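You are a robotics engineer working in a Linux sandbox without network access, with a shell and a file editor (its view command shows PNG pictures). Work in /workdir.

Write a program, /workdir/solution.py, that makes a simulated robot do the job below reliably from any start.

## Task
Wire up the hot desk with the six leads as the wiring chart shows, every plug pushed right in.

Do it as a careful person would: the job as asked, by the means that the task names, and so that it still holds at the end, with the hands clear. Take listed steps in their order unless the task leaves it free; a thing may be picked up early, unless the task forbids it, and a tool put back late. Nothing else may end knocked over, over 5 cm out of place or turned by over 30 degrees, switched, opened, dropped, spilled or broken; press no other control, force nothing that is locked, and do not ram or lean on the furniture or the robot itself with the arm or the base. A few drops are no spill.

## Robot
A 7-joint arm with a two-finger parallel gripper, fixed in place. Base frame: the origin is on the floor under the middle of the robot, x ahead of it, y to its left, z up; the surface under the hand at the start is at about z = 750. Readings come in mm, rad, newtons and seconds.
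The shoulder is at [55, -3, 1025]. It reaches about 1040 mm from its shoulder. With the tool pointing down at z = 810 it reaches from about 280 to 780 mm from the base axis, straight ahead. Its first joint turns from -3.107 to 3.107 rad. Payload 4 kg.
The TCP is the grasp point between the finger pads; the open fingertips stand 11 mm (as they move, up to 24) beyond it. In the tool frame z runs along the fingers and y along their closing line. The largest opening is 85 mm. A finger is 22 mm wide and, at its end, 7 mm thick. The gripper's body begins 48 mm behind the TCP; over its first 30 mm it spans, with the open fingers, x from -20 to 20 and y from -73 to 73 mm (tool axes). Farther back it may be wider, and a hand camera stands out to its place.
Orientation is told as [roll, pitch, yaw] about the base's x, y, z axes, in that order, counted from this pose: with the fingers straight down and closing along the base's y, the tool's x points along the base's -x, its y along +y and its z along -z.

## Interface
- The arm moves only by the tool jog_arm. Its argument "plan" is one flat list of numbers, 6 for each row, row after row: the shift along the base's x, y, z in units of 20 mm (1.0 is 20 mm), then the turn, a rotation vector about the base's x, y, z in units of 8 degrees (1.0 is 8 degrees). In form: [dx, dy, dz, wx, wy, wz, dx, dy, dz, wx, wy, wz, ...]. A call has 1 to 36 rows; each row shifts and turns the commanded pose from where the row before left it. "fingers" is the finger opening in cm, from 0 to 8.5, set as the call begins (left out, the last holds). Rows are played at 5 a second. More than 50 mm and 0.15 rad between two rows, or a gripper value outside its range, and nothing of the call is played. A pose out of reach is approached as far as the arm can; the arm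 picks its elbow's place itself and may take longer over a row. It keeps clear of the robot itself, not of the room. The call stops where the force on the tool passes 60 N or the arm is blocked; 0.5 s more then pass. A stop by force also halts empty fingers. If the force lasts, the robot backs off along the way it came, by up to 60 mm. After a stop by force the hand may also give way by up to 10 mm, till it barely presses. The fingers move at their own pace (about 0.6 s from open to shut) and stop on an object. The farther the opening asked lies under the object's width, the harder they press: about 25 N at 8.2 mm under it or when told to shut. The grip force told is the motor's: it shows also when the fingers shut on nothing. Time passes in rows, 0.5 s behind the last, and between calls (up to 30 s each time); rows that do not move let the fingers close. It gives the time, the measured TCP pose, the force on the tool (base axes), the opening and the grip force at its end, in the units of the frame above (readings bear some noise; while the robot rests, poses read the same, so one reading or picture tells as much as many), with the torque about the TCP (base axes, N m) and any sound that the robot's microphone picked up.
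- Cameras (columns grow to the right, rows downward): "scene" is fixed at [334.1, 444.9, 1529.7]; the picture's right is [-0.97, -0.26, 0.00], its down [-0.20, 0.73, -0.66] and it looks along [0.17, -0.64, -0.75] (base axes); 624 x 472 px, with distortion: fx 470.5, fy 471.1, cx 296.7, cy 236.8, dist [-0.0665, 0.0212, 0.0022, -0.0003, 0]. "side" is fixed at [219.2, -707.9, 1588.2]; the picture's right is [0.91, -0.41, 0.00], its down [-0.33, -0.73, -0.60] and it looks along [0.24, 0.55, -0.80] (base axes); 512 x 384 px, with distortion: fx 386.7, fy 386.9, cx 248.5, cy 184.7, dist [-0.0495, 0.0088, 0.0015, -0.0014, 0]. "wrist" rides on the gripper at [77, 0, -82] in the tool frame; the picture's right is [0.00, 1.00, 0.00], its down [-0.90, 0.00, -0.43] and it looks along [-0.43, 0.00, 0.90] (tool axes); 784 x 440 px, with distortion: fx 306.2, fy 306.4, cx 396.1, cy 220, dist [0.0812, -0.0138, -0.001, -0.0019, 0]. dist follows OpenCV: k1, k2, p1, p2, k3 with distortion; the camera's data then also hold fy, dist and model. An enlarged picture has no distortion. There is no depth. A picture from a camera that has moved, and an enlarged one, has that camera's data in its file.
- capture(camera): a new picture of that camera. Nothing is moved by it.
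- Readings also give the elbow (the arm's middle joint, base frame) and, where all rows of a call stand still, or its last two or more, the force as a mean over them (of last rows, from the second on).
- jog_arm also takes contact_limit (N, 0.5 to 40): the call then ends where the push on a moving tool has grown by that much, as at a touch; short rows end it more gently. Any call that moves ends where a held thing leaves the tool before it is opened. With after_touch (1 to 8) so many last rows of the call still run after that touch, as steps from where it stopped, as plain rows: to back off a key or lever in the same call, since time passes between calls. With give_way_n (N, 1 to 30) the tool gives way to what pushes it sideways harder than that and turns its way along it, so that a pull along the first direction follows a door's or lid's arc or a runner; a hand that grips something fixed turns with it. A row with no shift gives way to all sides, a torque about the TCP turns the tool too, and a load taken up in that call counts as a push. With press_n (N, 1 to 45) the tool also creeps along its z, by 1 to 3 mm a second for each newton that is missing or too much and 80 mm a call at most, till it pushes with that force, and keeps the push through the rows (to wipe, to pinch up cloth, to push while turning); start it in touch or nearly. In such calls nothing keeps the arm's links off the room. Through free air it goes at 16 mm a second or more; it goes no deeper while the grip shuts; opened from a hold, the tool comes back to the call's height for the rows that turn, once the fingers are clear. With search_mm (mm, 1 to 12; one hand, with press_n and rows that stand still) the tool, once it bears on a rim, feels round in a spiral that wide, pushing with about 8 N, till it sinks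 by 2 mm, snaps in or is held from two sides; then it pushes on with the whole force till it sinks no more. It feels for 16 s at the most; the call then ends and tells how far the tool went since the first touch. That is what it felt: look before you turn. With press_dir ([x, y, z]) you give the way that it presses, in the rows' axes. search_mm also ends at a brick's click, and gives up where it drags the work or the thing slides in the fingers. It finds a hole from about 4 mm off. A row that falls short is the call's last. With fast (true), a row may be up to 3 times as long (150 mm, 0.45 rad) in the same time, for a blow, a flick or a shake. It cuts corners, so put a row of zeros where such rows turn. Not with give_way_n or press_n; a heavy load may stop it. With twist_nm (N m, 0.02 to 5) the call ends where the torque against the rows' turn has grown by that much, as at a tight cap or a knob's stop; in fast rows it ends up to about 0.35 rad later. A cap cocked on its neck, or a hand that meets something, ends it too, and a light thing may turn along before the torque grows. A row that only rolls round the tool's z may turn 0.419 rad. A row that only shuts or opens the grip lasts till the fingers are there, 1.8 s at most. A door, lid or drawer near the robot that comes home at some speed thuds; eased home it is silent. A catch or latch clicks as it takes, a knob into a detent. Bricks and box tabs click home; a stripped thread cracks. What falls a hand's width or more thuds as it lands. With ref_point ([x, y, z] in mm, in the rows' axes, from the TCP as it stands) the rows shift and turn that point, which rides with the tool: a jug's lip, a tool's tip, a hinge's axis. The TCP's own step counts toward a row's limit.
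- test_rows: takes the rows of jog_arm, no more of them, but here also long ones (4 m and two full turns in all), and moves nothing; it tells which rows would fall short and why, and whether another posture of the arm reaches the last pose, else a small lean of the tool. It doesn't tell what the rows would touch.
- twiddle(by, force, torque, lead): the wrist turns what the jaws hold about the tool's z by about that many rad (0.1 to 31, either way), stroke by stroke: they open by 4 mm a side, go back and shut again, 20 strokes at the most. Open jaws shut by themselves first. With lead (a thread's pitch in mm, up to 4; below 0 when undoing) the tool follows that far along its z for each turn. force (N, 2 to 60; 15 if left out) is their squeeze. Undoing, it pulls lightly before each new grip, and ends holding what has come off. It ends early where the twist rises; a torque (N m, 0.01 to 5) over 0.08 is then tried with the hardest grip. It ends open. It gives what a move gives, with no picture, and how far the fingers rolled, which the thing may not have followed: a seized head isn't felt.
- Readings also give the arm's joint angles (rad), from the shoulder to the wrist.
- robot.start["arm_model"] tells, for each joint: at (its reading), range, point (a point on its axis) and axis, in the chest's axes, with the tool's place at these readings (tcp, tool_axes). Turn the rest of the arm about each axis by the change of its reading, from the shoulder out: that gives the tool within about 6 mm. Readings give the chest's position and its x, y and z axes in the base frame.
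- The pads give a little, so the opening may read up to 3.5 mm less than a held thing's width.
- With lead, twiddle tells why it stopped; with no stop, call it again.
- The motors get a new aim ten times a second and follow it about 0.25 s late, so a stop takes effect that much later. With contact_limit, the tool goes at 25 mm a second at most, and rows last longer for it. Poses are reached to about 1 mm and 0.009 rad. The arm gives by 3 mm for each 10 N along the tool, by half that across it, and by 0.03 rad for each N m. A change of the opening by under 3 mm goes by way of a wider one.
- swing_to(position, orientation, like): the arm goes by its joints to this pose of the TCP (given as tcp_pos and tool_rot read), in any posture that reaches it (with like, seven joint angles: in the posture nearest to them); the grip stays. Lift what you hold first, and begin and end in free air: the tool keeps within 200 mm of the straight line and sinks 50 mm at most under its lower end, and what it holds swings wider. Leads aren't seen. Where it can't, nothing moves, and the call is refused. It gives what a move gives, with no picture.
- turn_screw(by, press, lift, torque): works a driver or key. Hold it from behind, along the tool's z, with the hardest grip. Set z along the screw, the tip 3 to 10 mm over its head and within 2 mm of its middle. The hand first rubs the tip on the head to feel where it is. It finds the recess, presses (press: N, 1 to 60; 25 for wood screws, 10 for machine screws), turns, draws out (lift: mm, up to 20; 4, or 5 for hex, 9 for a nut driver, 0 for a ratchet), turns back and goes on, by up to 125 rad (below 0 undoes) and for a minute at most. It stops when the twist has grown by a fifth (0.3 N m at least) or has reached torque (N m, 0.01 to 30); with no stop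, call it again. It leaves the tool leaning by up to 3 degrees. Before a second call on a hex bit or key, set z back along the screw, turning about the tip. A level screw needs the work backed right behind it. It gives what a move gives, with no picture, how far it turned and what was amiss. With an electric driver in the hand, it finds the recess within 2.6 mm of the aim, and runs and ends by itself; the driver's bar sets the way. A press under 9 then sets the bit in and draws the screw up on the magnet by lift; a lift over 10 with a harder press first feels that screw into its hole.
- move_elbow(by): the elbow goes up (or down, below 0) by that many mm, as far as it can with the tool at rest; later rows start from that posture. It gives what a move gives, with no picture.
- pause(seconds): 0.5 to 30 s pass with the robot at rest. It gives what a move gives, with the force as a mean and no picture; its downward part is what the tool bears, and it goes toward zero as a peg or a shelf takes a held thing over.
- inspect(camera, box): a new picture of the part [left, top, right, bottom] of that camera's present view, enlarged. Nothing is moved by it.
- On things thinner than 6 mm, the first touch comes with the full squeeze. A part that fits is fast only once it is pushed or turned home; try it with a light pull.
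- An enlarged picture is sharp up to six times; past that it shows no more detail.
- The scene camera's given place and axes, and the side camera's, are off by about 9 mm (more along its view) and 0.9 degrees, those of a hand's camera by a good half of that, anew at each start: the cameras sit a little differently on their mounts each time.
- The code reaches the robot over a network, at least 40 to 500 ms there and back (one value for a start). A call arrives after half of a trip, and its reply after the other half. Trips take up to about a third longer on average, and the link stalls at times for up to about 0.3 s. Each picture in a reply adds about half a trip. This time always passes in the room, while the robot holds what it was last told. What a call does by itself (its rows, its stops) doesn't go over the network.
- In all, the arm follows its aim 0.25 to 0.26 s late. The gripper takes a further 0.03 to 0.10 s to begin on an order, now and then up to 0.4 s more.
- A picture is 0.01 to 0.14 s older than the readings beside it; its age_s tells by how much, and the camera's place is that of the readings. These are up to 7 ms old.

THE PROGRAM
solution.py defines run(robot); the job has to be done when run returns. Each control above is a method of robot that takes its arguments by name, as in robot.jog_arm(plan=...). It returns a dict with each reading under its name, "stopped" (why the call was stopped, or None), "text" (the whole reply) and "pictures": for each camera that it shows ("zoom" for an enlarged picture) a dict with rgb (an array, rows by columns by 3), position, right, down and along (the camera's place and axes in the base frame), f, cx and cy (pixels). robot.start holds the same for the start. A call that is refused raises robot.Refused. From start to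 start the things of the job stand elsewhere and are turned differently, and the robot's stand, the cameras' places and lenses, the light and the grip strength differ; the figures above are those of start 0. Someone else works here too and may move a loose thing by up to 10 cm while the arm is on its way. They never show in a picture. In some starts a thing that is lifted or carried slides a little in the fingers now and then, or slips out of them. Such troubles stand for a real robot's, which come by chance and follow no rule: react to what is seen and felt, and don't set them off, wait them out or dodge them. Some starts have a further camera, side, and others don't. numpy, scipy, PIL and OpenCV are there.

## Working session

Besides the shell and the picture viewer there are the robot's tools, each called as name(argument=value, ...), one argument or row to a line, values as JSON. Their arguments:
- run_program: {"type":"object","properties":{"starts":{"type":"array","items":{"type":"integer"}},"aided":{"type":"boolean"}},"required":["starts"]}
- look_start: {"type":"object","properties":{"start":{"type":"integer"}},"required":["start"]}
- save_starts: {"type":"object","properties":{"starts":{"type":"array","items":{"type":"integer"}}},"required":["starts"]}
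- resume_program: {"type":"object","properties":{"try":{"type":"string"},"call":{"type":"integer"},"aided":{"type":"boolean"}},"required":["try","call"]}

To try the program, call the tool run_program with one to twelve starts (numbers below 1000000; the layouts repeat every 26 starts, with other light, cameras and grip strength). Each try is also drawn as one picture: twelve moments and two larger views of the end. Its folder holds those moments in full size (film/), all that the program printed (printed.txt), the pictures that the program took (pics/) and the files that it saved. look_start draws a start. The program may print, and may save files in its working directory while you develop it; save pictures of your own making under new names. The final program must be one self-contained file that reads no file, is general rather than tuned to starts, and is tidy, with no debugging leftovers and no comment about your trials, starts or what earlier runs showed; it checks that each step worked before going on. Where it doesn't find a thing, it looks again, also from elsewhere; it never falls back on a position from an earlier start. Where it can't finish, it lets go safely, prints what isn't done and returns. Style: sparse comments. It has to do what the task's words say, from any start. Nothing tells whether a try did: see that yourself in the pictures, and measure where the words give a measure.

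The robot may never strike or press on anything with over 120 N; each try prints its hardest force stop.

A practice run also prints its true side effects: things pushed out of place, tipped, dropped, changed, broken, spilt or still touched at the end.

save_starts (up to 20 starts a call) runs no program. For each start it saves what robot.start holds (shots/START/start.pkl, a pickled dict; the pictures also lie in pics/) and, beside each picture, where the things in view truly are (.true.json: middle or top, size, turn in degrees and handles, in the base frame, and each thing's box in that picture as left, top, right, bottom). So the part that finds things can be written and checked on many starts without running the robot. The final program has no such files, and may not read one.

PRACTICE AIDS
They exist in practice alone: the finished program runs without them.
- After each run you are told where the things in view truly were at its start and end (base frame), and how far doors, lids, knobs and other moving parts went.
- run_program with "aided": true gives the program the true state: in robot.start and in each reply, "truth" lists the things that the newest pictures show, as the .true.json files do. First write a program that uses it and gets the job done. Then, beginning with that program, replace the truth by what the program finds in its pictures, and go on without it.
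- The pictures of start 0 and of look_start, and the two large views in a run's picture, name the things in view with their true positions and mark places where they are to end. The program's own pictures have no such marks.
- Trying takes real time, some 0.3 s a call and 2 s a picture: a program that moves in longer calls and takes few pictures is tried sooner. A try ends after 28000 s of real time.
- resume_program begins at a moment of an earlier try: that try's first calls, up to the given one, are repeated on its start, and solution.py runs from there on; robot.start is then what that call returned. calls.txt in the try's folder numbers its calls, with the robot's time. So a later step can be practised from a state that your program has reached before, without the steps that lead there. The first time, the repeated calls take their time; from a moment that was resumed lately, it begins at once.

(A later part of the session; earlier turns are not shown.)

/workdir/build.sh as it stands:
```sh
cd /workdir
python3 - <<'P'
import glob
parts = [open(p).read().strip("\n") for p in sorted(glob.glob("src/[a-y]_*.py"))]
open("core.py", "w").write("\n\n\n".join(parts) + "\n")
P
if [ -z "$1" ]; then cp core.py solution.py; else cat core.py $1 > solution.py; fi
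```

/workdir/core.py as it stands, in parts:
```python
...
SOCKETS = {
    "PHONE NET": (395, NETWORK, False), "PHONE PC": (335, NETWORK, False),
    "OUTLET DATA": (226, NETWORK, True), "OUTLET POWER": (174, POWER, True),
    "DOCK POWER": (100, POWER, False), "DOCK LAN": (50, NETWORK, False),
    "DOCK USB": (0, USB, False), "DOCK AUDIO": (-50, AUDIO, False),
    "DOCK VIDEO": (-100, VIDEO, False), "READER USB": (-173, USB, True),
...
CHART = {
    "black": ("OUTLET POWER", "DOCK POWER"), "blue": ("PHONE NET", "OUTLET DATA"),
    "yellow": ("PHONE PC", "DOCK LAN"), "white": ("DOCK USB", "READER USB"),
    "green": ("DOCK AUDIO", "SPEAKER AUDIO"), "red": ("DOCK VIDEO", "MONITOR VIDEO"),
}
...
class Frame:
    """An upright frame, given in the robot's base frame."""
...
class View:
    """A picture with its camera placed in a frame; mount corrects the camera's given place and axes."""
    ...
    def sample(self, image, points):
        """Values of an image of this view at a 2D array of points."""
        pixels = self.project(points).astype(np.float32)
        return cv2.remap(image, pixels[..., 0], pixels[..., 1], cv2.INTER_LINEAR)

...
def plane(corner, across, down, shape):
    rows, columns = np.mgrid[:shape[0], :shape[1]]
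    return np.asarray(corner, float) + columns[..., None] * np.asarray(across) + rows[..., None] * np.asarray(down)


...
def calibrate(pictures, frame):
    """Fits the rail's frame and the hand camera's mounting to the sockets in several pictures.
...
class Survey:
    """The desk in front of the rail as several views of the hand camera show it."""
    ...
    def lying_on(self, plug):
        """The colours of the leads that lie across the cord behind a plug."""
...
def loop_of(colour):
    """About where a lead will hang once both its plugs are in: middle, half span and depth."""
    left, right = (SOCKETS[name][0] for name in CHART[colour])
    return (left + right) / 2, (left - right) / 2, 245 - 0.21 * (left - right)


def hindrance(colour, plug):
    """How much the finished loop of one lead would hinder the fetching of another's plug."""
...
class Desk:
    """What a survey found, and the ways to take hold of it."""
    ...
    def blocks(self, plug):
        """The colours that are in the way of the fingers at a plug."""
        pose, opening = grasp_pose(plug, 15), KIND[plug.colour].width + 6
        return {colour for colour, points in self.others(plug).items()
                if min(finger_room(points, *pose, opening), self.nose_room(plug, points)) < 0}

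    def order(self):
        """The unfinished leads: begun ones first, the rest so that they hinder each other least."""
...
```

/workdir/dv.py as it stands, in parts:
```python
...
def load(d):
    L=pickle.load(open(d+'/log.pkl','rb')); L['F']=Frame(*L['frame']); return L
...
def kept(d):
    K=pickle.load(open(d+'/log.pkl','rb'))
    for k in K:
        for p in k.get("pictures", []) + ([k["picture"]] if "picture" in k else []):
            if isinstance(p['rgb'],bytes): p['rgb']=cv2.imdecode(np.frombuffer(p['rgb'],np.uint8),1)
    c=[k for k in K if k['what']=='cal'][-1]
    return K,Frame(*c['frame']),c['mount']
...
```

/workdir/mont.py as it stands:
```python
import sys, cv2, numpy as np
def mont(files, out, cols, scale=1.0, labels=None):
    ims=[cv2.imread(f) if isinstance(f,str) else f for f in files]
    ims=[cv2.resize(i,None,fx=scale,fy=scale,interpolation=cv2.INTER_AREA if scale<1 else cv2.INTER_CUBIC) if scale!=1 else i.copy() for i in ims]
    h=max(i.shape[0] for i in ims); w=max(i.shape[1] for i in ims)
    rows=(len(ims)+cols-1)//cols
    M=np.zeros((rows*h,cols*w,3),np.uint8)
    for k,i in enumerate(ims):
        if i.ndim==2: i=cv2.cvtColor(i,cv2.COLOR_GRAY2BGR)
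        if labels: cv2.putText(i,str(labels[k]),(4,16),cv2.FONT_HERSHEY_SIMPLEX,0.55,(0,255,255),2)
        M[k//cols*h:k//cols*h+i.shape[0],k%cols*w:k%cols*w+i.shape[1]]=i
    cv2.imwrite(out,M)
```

```bash
cd /workdir && cat > redcheck.py <<'E'
import sys, glob, json, cv2, pickle, numpy as np
import core as S
from mont import mont
def pic(f):
    d=json.load(open(f[:-4]+'.json')); d['rgb']=cv2.imread(f)[...,::-1].copy(); return d
TRUE=pickle.load(open('true_frames.pkl','rb'))
ims=[];labs=[]
for run in sys.argv[2:]:
    start=int(run.split('start')[-1])
    fs=sorted(glob.glob(run+'/pics/*_wrist.png'),key=lambda f:int(f.split('/')[-1].split('_')[0]))
    first=next(i for i in range(1,len(fs)) if json.load(open(fs[i][:-4]+'.json'))['position'][2]<970)
    fr,mount,n=S.calibrate([pic(f) for f in fs[first:first+6]],S.Frame(*TRUE[start%26]))
    views=[S.View(pic(f),fr,mount) for f in fs[-4:]]
    tiles=[];res=[]
    for name in S.CHART['red']:
        y=S.SOCKETS[name][0]
        v=min(views,key=lambda v:abs(v.eye[1]-y))
        cell=0.5
        pts=S.plane([12,y+35,S.SOCKET_Z+5.5],[0,-cell,0],[-cell,0,0],(150,140))
        t=v.sample(v.rgb,pts)
        r=t.astype(float); red=(r[...,0]-r[...,1:].max(2))/np.maximum(r.max(2),40)>0.35
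        w=red.sum(1)*cell
        rows=np.where(w>14)[0]
        res.append((float(12-rows.min()*cell),float(12-rows.max()*cell)) if len(rows) else None)
        t=np.ascontiguousarray(t[...,::-1])
        for x in (0,-28):
            i=int((12-x)/cell); cv2.line(t,(0,i),(25,i),(0,255,0),1); cv2.line(t,(115,i),(139,i),(0,255,0),1)
        tiles.append(t)
    print(run,first,n,res)
    ims.append(np.hstack(tiles)); labs.append(str(start))
mont(ims,sys.argv[1],4,1.0,labs)
E
python3 redcheck.py red_all.png runs/048_start* runs/049_start*
```

```text
runs/048_start159354 5 21 [(-1.0, -35.5), (-1.0, -35.0)]
runs/048_start165692 5 20 [(0.0, -34.5), (-0.5, -35.0)]
runs/048_start181472 5 20 [(-0.5, -35.0), (0.0, -34.5)]
runs/048_start186327 5 16 [(0.0, -34.5), (-1.5, -35.5)]
runs/048_start218739 5 20 [(0.0, -35.0), (0.0, -35.5)]
runs/048_start249427 5 18 [(0.0, -35.0), (0.0, -35.0)]
runs/048_start584941 5 20 [(-1.0, -36.0), (-0.5, -35.5)]
runs/048_start637996 5 20 [(-0.5, -35.0), (-0.5, -35.0)]
runs/048_start639527 5 19 [(0.0, -34.5), (-0.5, -35.5)]
runs/048_start693200 5 20 [(-1.0, -35.5), (-0.5, -35.0)]
runs/048_start810597 5 17 [(-1.0, -35.5), (-0.5, -35.5)]
runs/048_start984575 5 20 [(0.0, -34.5), (0.0, -35.5)]
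runs/049_start224575 5 18 [(-1.5, -35.5), (-0.5, -35.0)]
runs/049_start258073 5 21 [(-0.5, -34.5), (0.0, -34.5)]
runs/049_start350288 5 21 [(-1.0, -35.5), (-1.0, -35.5)]
runs/049_start481522 5 20 [(-0.5, -35.0), (-0.5, -35.5)]
runs/049_start518327 5 19 [(-1.0, -34.5), (-0.5, -34.5)]
runs/049_start556976 5 21 [(-0.5, -35.5), (-0.5, -35.5)]
runs/049_start591642 5 19 [(0.0, -34.5), (0.0, -34.5)]
runs/049_start631517 5 20 [(0.0, -35.0), (0.0, -35.5)]
runs/049_start752100 5 20 [(-0.5, -34.5), (-1.0, -35.5)]
runs/049_start780036 5 20 [(-0.5, -35.0), (-0.5, -34.5)]
runs/049_start900951 5 19 [(0.0, -34.5), (0.0, -34.5)]
runs/049_start975386 5 19 [(-1.0, -35.0), (-1.0, -35.5)]
```

```bash
cd /workdir && md5sum solution.py core.py old/final_048.py && cat a0.txt a1.txt && pgrep -af "t33" ; grep -n "come_out" src/*.py
```

```text
007cd91da268ef0ff151433fd09279c8  solution.py
007cd91da268ef0ff151433fd09279c8  core.py
007cd91da268ef0ff151433fd09279c8  old/final_048.py
runs/031_start54 4 [('DOCK POWER', 0.0)] [0.77]
surveys 402
runs/047_start100039 16 [('OUTLET DATA', 0.22)] [0.4]
runs/047_start130561 15 [('READER USB', 0.32)] []
runs/047_start130561 16 [('READER USB', 0.22)] []
runs/047_start130561 17 [('READER USB', 0.01)] [0.27]
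surveys 430
src/n_plan.py:87:            come_out = doubtful[:sum(plug.score > 0.5 for plug in plugs[len(empty):])]
src/n_plan.py:90:            self.wired, self.lodged = self.wired.difference(come_out), self.lodged + lodged
```

View /workdir/red_all.png

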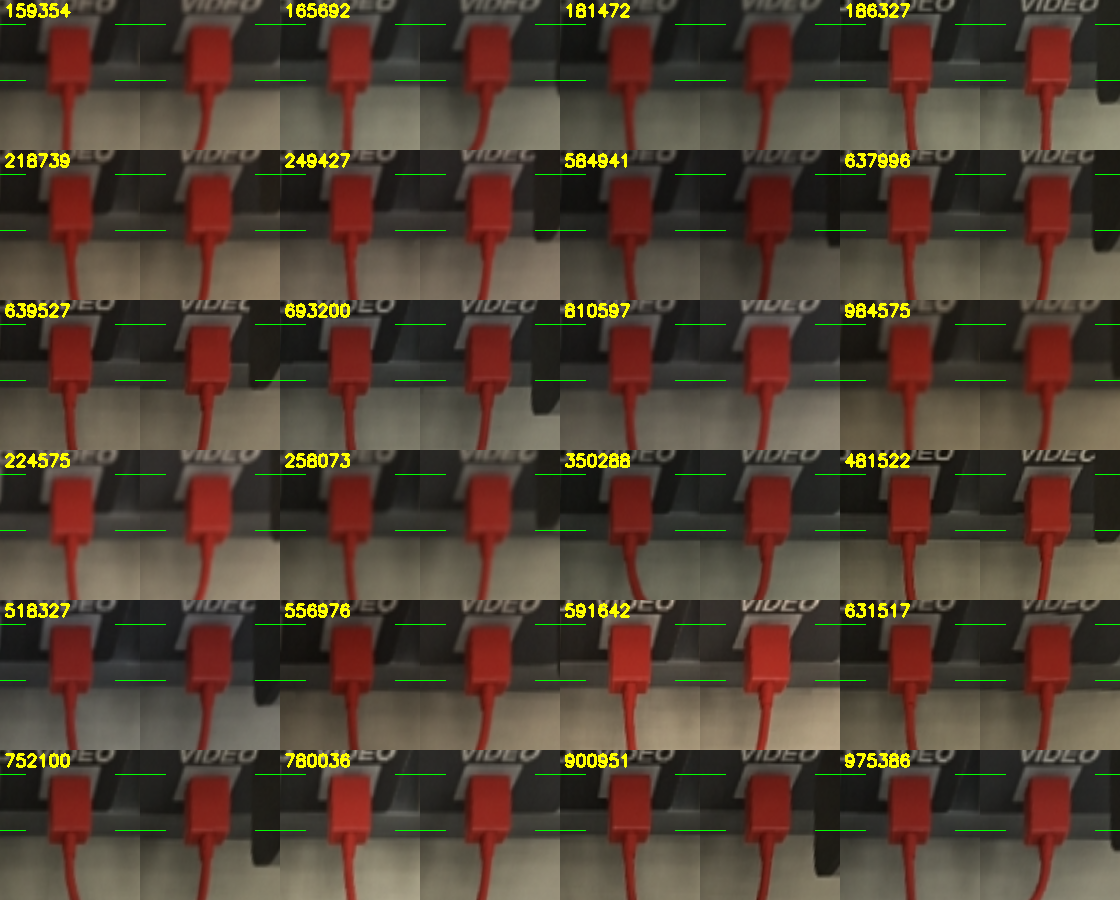

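```bash
cd /workdir && python3 - <<'E'
import glob,collections
by=collections.defaultdict(list)
for d in sorted(glob.glob('runs/03[0-9]_*')+glob.glob('runs/04*')):
    try: L=open(d+'/calls.txt').read().split('\n')
    except: continue
    n=sum(1 for l in L if l.strip())
    if n<150: continue
    s=int(d.split('start')[-1]); by[s%26].append(f"{d[5:8]}:{n}")
for k in sorted(by): print(k,' '.join(by[k]))
E
sed -n 280,292p <(sed -n 615,1048p solution.py)
```

```text
0 031:301 035:282 048:296
1 031:449 034:382 035:434 048:412
2 031:329 034:331 035:336 049:340
3 031:311 035:320 049:415
4 030:414 035:399 047:384 049:425
5 030:320 035:312 037:300 048:310
6 031:325 035:322
7 030:340 035:326 037:369 037:325 047:374 048:364
8 031:521 034:391 035:428 048:496
9 030:316 035:312 048:338
10 031:298 034:307 035:310 037:313 049:307
11 031:320 035:315 048:324
12 030:297 036:335 049:330
13 031:312 033:311 036:313 037:293 049:315
14 030:441 033:415 034:412 034:420 036:420 037:487 037:422 048:435
15 031:348 033:327 036:332 047:492
16 033:329 036:316 047:327 049:353
17 030:370 033:441 034:290 036:297 047:358 047:359 049:882
18 033:304 036:335 048:311
19 030:347 033:332 036:328 037:326 048:337
20 030:283 033:294 036:313 047:294 048:290
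21 030:451 033:862 034:347 034:379 034:332 034:359 036:340 037:395 047:420 048:446
22 031:324 033:312 036:404 047:327 049:400
23 030:345 033:310 036:330 047:322 049:317
24 031:383 033:346 037:341 049:342
25 030:356 034:330 037:330 047:324 047:332 049:321
        if plug.score < SURE - slack / 50 or self.nose_room(plug, low) < -slack:
            return None
        for rank, pose in enumerate(self.poses(plug, name, (0, 4, 8) if slack > 3 else (0,))):
            for opening, price in ((width + 9, 0), (width + 6, 0.8)):
                spare = min(finger_room(low, *pose, opening), 2)
                overhead = min(finger_room(raised, *pose, opening), self.nose_room(plug, raised) + 1, 2)
                if spare <= -slack or finger_room(self.stiff, *pose, opening + 10) < -0.6 * slack:
                    continue
                aside = None if overhead > 1 else self.way_in(plug, raised, *pose)
                if aside is not None:
                    price += 1.5 + np.linalg.norm(aside) / 15
                elif overhead > -slack:
                    price += 2 - overhead
```

```bash
cd /workdir && sed -i 's/come_out = doubtful\[:sum(plug.score > 0.5 for plug/come_out = doubtful[:sum(plug.score > SURE for plug/' src/n_plan.py && bash build.sh src/z_dev.py && diff core.py old/final_048.py; python3 -c "
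for s in [971678, 914253, 326839, 964059, 732033, 514278, 639230, 626543, 193247, 214250, 183880, 297021]: print(s, s%26, end=' | ')"; cat lg.sh
```

```text
802c802
<             come_out = doubtful[:sum(plug.score > SURE for plug in plugs[len(empty):])]
---
>             come_out = doubtful[:sum(plug.score > 0.5 for plug in plugs[len(empty):])]
971678 6 | 914253 15 | 326839 19 | 964059 5 | 732033 3 | 514278 24 | 639230 20 | 626543 21 | 193247 15 | 214250 10 | 183880 8 | 297021 23 | grep -vE "order|take err|survey|\] push 10|push .*snap|let go" $1/log.txt | sed -E "s/ +/ /g; s/ slack 0//" | cut -c1-${2:-200}
```

run_program(
  starts=[518327,971678,914253,326839],
)

```text
start 518327: the program ran to its end; ended at 1486 s after 723 calls; force stops 0; side effects: none; picture: runs/050_start518327/film.png
truly, at the start (base frame, mm): black lead middle [295.0, -117.0, 752.0]; black plug middle [390.0, -203.0, 756.0], turned -146.0 degrees; black plug middle [337.0, -238.0, 756.0], turned -146.0 degrees; blue lead middle [215.0, -272.0, 753.0]; blue plug middle [339.0, -309.0, 756.0], turned -121.0 degrees; blue plug middle [306.0, -364.0, 756.0], turned -121.0 degrees; yellow lead middle [358.0, -154.0, 754.0]; yellow plug middle [467.0, -224.0, 756.0], turned -137.0 degrees; yellow plug middle [420.0, -268.0, 756.0], turned -137.0 degrees; white lead middle [-149.0, -544.0, 752.0]; white plug middle [-25.0, -579.0, 755.0], turned -120.0 degrees; white plug middle [-57.0, -634.0, 755.0], turned -120.0 degrees; green lead middle [130.0, -400.0, 752.0]; green plug middle [261.0, -404.0, 755.0], turned -106.0 degrees; green plug middle [243.0, -466.0, 755.0], turned -106.0 degrees; red lead middle [76.0, -473.0, 754.0]
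truly, at the end (base frame, mm): black lead middle [331.0, -331.0, 773.0]; black plug middle [418.0, -349.0, 791.0], turned -136.0 degrees; black plug middle [366.0, -401.0, 792.0], turned -135.0 degrees; blue lead middle [417.0, -210.0, 772.0]; blue plug middle [576.0, -194.0, 792.0], turned -135.0 degrees; blue plug middle [456.0, -314.0, 792.0], turned -135.0 degrees; yellow lead middle [366.0, -266.0, 771.0]; yellow plug middle [534.0, -236.0, 792.0], turned -135.0 degrees; yellow plug middle [332.0, -438.0, 792.0], turned -136.0 degrees; white lead middle [152.0, -450.0, 772.0]; white plug middle [295.0, -472.0, 792.0], turned -135.0 degrees; white plug middle [173.0, -594.0, 792.0], turned -135.0 degrees; green lead middle [107.0, -500.0, 770.0]; green plug middle [262.0, -509.0, 792.0], turned -135.0 degrees; green plug middle [118.0, -653.0, 792.0], turned -135.0 degrees; red lead middle [61.0, -556.0, 772.0]
All twelve plugs are in and were pressed home.
[723] surveys 45 pulls 20 setbacks 10 out 1

start 971678: the program ran to its end; ended at 708 s after 327 calls; force stops 0; side effects: none; picture: runs/050_start971678/film.png
truly, at the start (base frame, mm): black lead middle [264.0, -98.0, 752.0]; black plug middle [378.0, -39.0, 756.0], turned -77.0 degrees; black plug middle [393.0, -101.0, 756.0], turned -77.0 degrees; blue lead middle [355.0, -197.0, 753.0]; blue plug middle [461.0, -122.0, 756.0], turned -69.0 degrees; blue plug middle [484.0, -182.0, 756.0], turned -69.0 degrees; yellow lead middle [301.0, 65.0, 753.0]; yellow plug middle [427.0, 97.0, 756.0], turned -90.0 degrees; yellow plug middle [427.0, 33.0, 756.0], turned -90.0 degrees; white lead middle [319.0, -625.0, 752.0]; white plug middle [445.0, -600.0, 755.0], turned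 -93.0 degrees; white plug middle [442.0, -664.0, 755.0], turned -93.0 degrees; green lead middle [347.0, -339.0, 752.0]; green plug middle [459.0, -271.0, 755.0], turned -73.0 degrees; green plug middle [478.0, -332.0, 755.0], turned -73.0 degrees; red lead middle [314.0, -439.0, 753.0]
truly, at the end (base frame, mm): black lead middle [421.0, -142.0, 770.0]; black plug middle [543.0, -101.0, 792.0], turned -90.0 degrees; black plug middle [543.0, -175.0, 791.0], turned -90.0 degrees; blue lead middle [425.0, 35.0, 772.0]; blue plug middle [544.0, 120.0, 792.0], turned -90.0 degrees; blue plug middle [544.0, -49.0, 792.0], turned -90.0 degrees; yellow lead middle [442.0, -82.0, 778.0]; yellow plug middle [545.0, 60.0, 792.0], turned -90.0 degrees; yellow plug middle [544.0, -225.0, 792.0], turned -90.0 degrees; white lead middle [426.0, -365.0, 771.0]; white plug middle [542.0, -275.0, 792.0], turned -90.0 degrees; white plug middle [542.0, -448.0, 792.0], turned -90.0 degrees; green lead middle [429.0, -426.0, 770.0]; green plug middle [545.0, -325.0, 792.0], turned -90.0 degrees; green plug middle [545.0, -528.0, 792.0], turned -90.0 degrees; red lead middle [436.0, -500.0, 772.0]
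All twelve plugs are in and were pressed home.
[327] surveys 16 pulls 2 setbacks 0 out 0

start 914253: the program ran to its end; ended at 699 s after 355 calls; force stops 0; side effects: none; picture: runs/050_start914253/film.png
truly, at the start (base frame, mm): black lead middle [299.0, -41.0, 752.0]; black plug middle [389.0, 50.0, 756.0], turned -59.0 degrees; black plug middle [422.0, -5.0, 756.0], turned -59.0 degrees; blue lead middle [302.0, -171.0, 753.0]; blue plug middle [399.0, -85.0, 756.0], turned -63.0 degrees; blue plug middle [428.0, -142.0, 756.0], turned -63.0 degrees; yellow lead middle [243.0, 170.0, 752.0]; yellow plug middle [372.0, 177.0, 756.0], turned -101.0 degrees; yellow plug middle [360.0, 114.0, 756.0], turned -101.0 degrees; white lead middle [379.0, -534.0, 752.0]; white plug middle [478.0, -453.0, 755.0], turned -65.0 degrees; white plug middle [505.0, -511.0, 755.0], turned -65.0 degrees; green lead middle [342.0, -298.0, 752.0]; green plug middle [440.0, -212.0, 755.0], turned -61.0 degrees; green plug middle [470.0, -268.0, 755.0], turned -61.0 degrees; red lead middle [381.0, -365.0, 754.0]
truly, at the end (base frame, mm): black lead middle [421.0, -35.0, 770.0]; black plug middle [543.0, -1.0, 792.0], turned -90.0 degrees; black plug middle [543.0, -75.0, 792.0], turned -90.0 degrees; blue lead middle [425.0, 136.0, 772.0]; blue plug middle [545.0, 220.0, 792.0], turned -90.0 degrees; blue plug middle [544.0, 51.0, 792.0], turned -90.0 degrees; yellow lead middle [442.0, 17.0, 778.0]; yellow plug middle [544.0, 160.0, 792.0], turned -90.0 degrees; yellow plug middle [545.0, -125.0, 792.0], turned -90.0 degrees; white lead middle [445.0, -250.0, 783.0]; white plug middle [542.0, -175.0, 792.0], turned -90.0 degrees; white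 plug middle [542.0, -348.0, 792.0], turned -90.0 degrees; green lead middle [445.0, -366.0, 772.0]; green plug middle [545.0, -225.0, 792.0], turned -90.0 degrees; green plug middle [545.0, -428.0, 792.0], turned -90.0 degrees; red lead middle [436.0, -398.0, 772.0]
All twelve plugs are in and were pressed home.
[355] surveys 17 pulls 3 setbacks 0 out 0

start 326839: the program ran to its end; ended at 674 s after 338 calls; force stops 0; side effects: none; picture: runs/050_start326839/film.png
truly, at the start (base frame, mm): black lead middle [228.0, 263.0, 752.0]; black plug middle [335.0, 334.0, 756.0], turned -70.0 degrees; black plug middle [356.0, 274.0, 756.0], turned -70.0 degrees; blue lead middle [357.0, 213.0, 753.0]; blue plug middle [436.0, 316.0, 756.0], turned -52.0 degrees; blue plug middle [476.0, 266.0, 756.0], turned -52.0 degrees; yellow lead middle [120.0, 421.0, 753.0]; yellow plug middle [223.0, 500.0, 756.0], turned -67.0 degrees; yellow plug middle [248.0, 442.0, 756.0], turned -67.0 degrees; white lead middle [660.0, -19.0, 752.0]; white plug middle [753.0, 70.0, 755.0], turned -59.0 degrees; white plug middle [784.0, 14.0, 755.0], turned -61.0 degrees; green lead middle [524.0, 176.0, 752.0]; green plug middle [628.0, 255.0, 755.0], turned -67.0 degrees; green plug middle [654.0, 196.0, 755.0], turned -67.0 degrees; red lead middle [578.0, -11.0, 754.0]
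truly, at the end (base frame, mm): black lead middle [410.0, 349.0, 772.0]; black plug middle [490.0, 418.0, 791.0], turned -45.0 degrees; black plug middle [543.0, 366.0, 792.0], turned -45.0 degrees; blue lead middle [313.0, 429.0, 772.0]; blue plug middle [335.0, 576.0, 792.0], turned -45.0 degrees; blue plug middle [455.0, 457.0, 792.0], turned -45.0 degrees; yellow lead middle [405.0, 362.0, 775.0]; yellow plug middle [378.0, 534.0, 792.0], turned -45.0 degrees; yellow plug middle [579.0, 332.0, 792.0], turned -45.0 degrees; white lead middle [597.0, 147.0, 770.0]; white plug middle [614.0, 295.0, 792.0], turned -45.0 degrees; white plug middle [736.0, 173.0, 792.0], turned -45.0 degrees; green lead middle [640.0, 107.0, 772.0]; green plug middle [651.0, 262.0, 792.0], turned -45.0 degrees; green plug middle [794.0, 118.0, 792.0], turned -45.0 degrees; red lead middle [698.0, 60.0, 771.0]
All twelve plugs are in and were pressed home.
[338] surveys 17 pulls 3 setbacks 0 out 0
```

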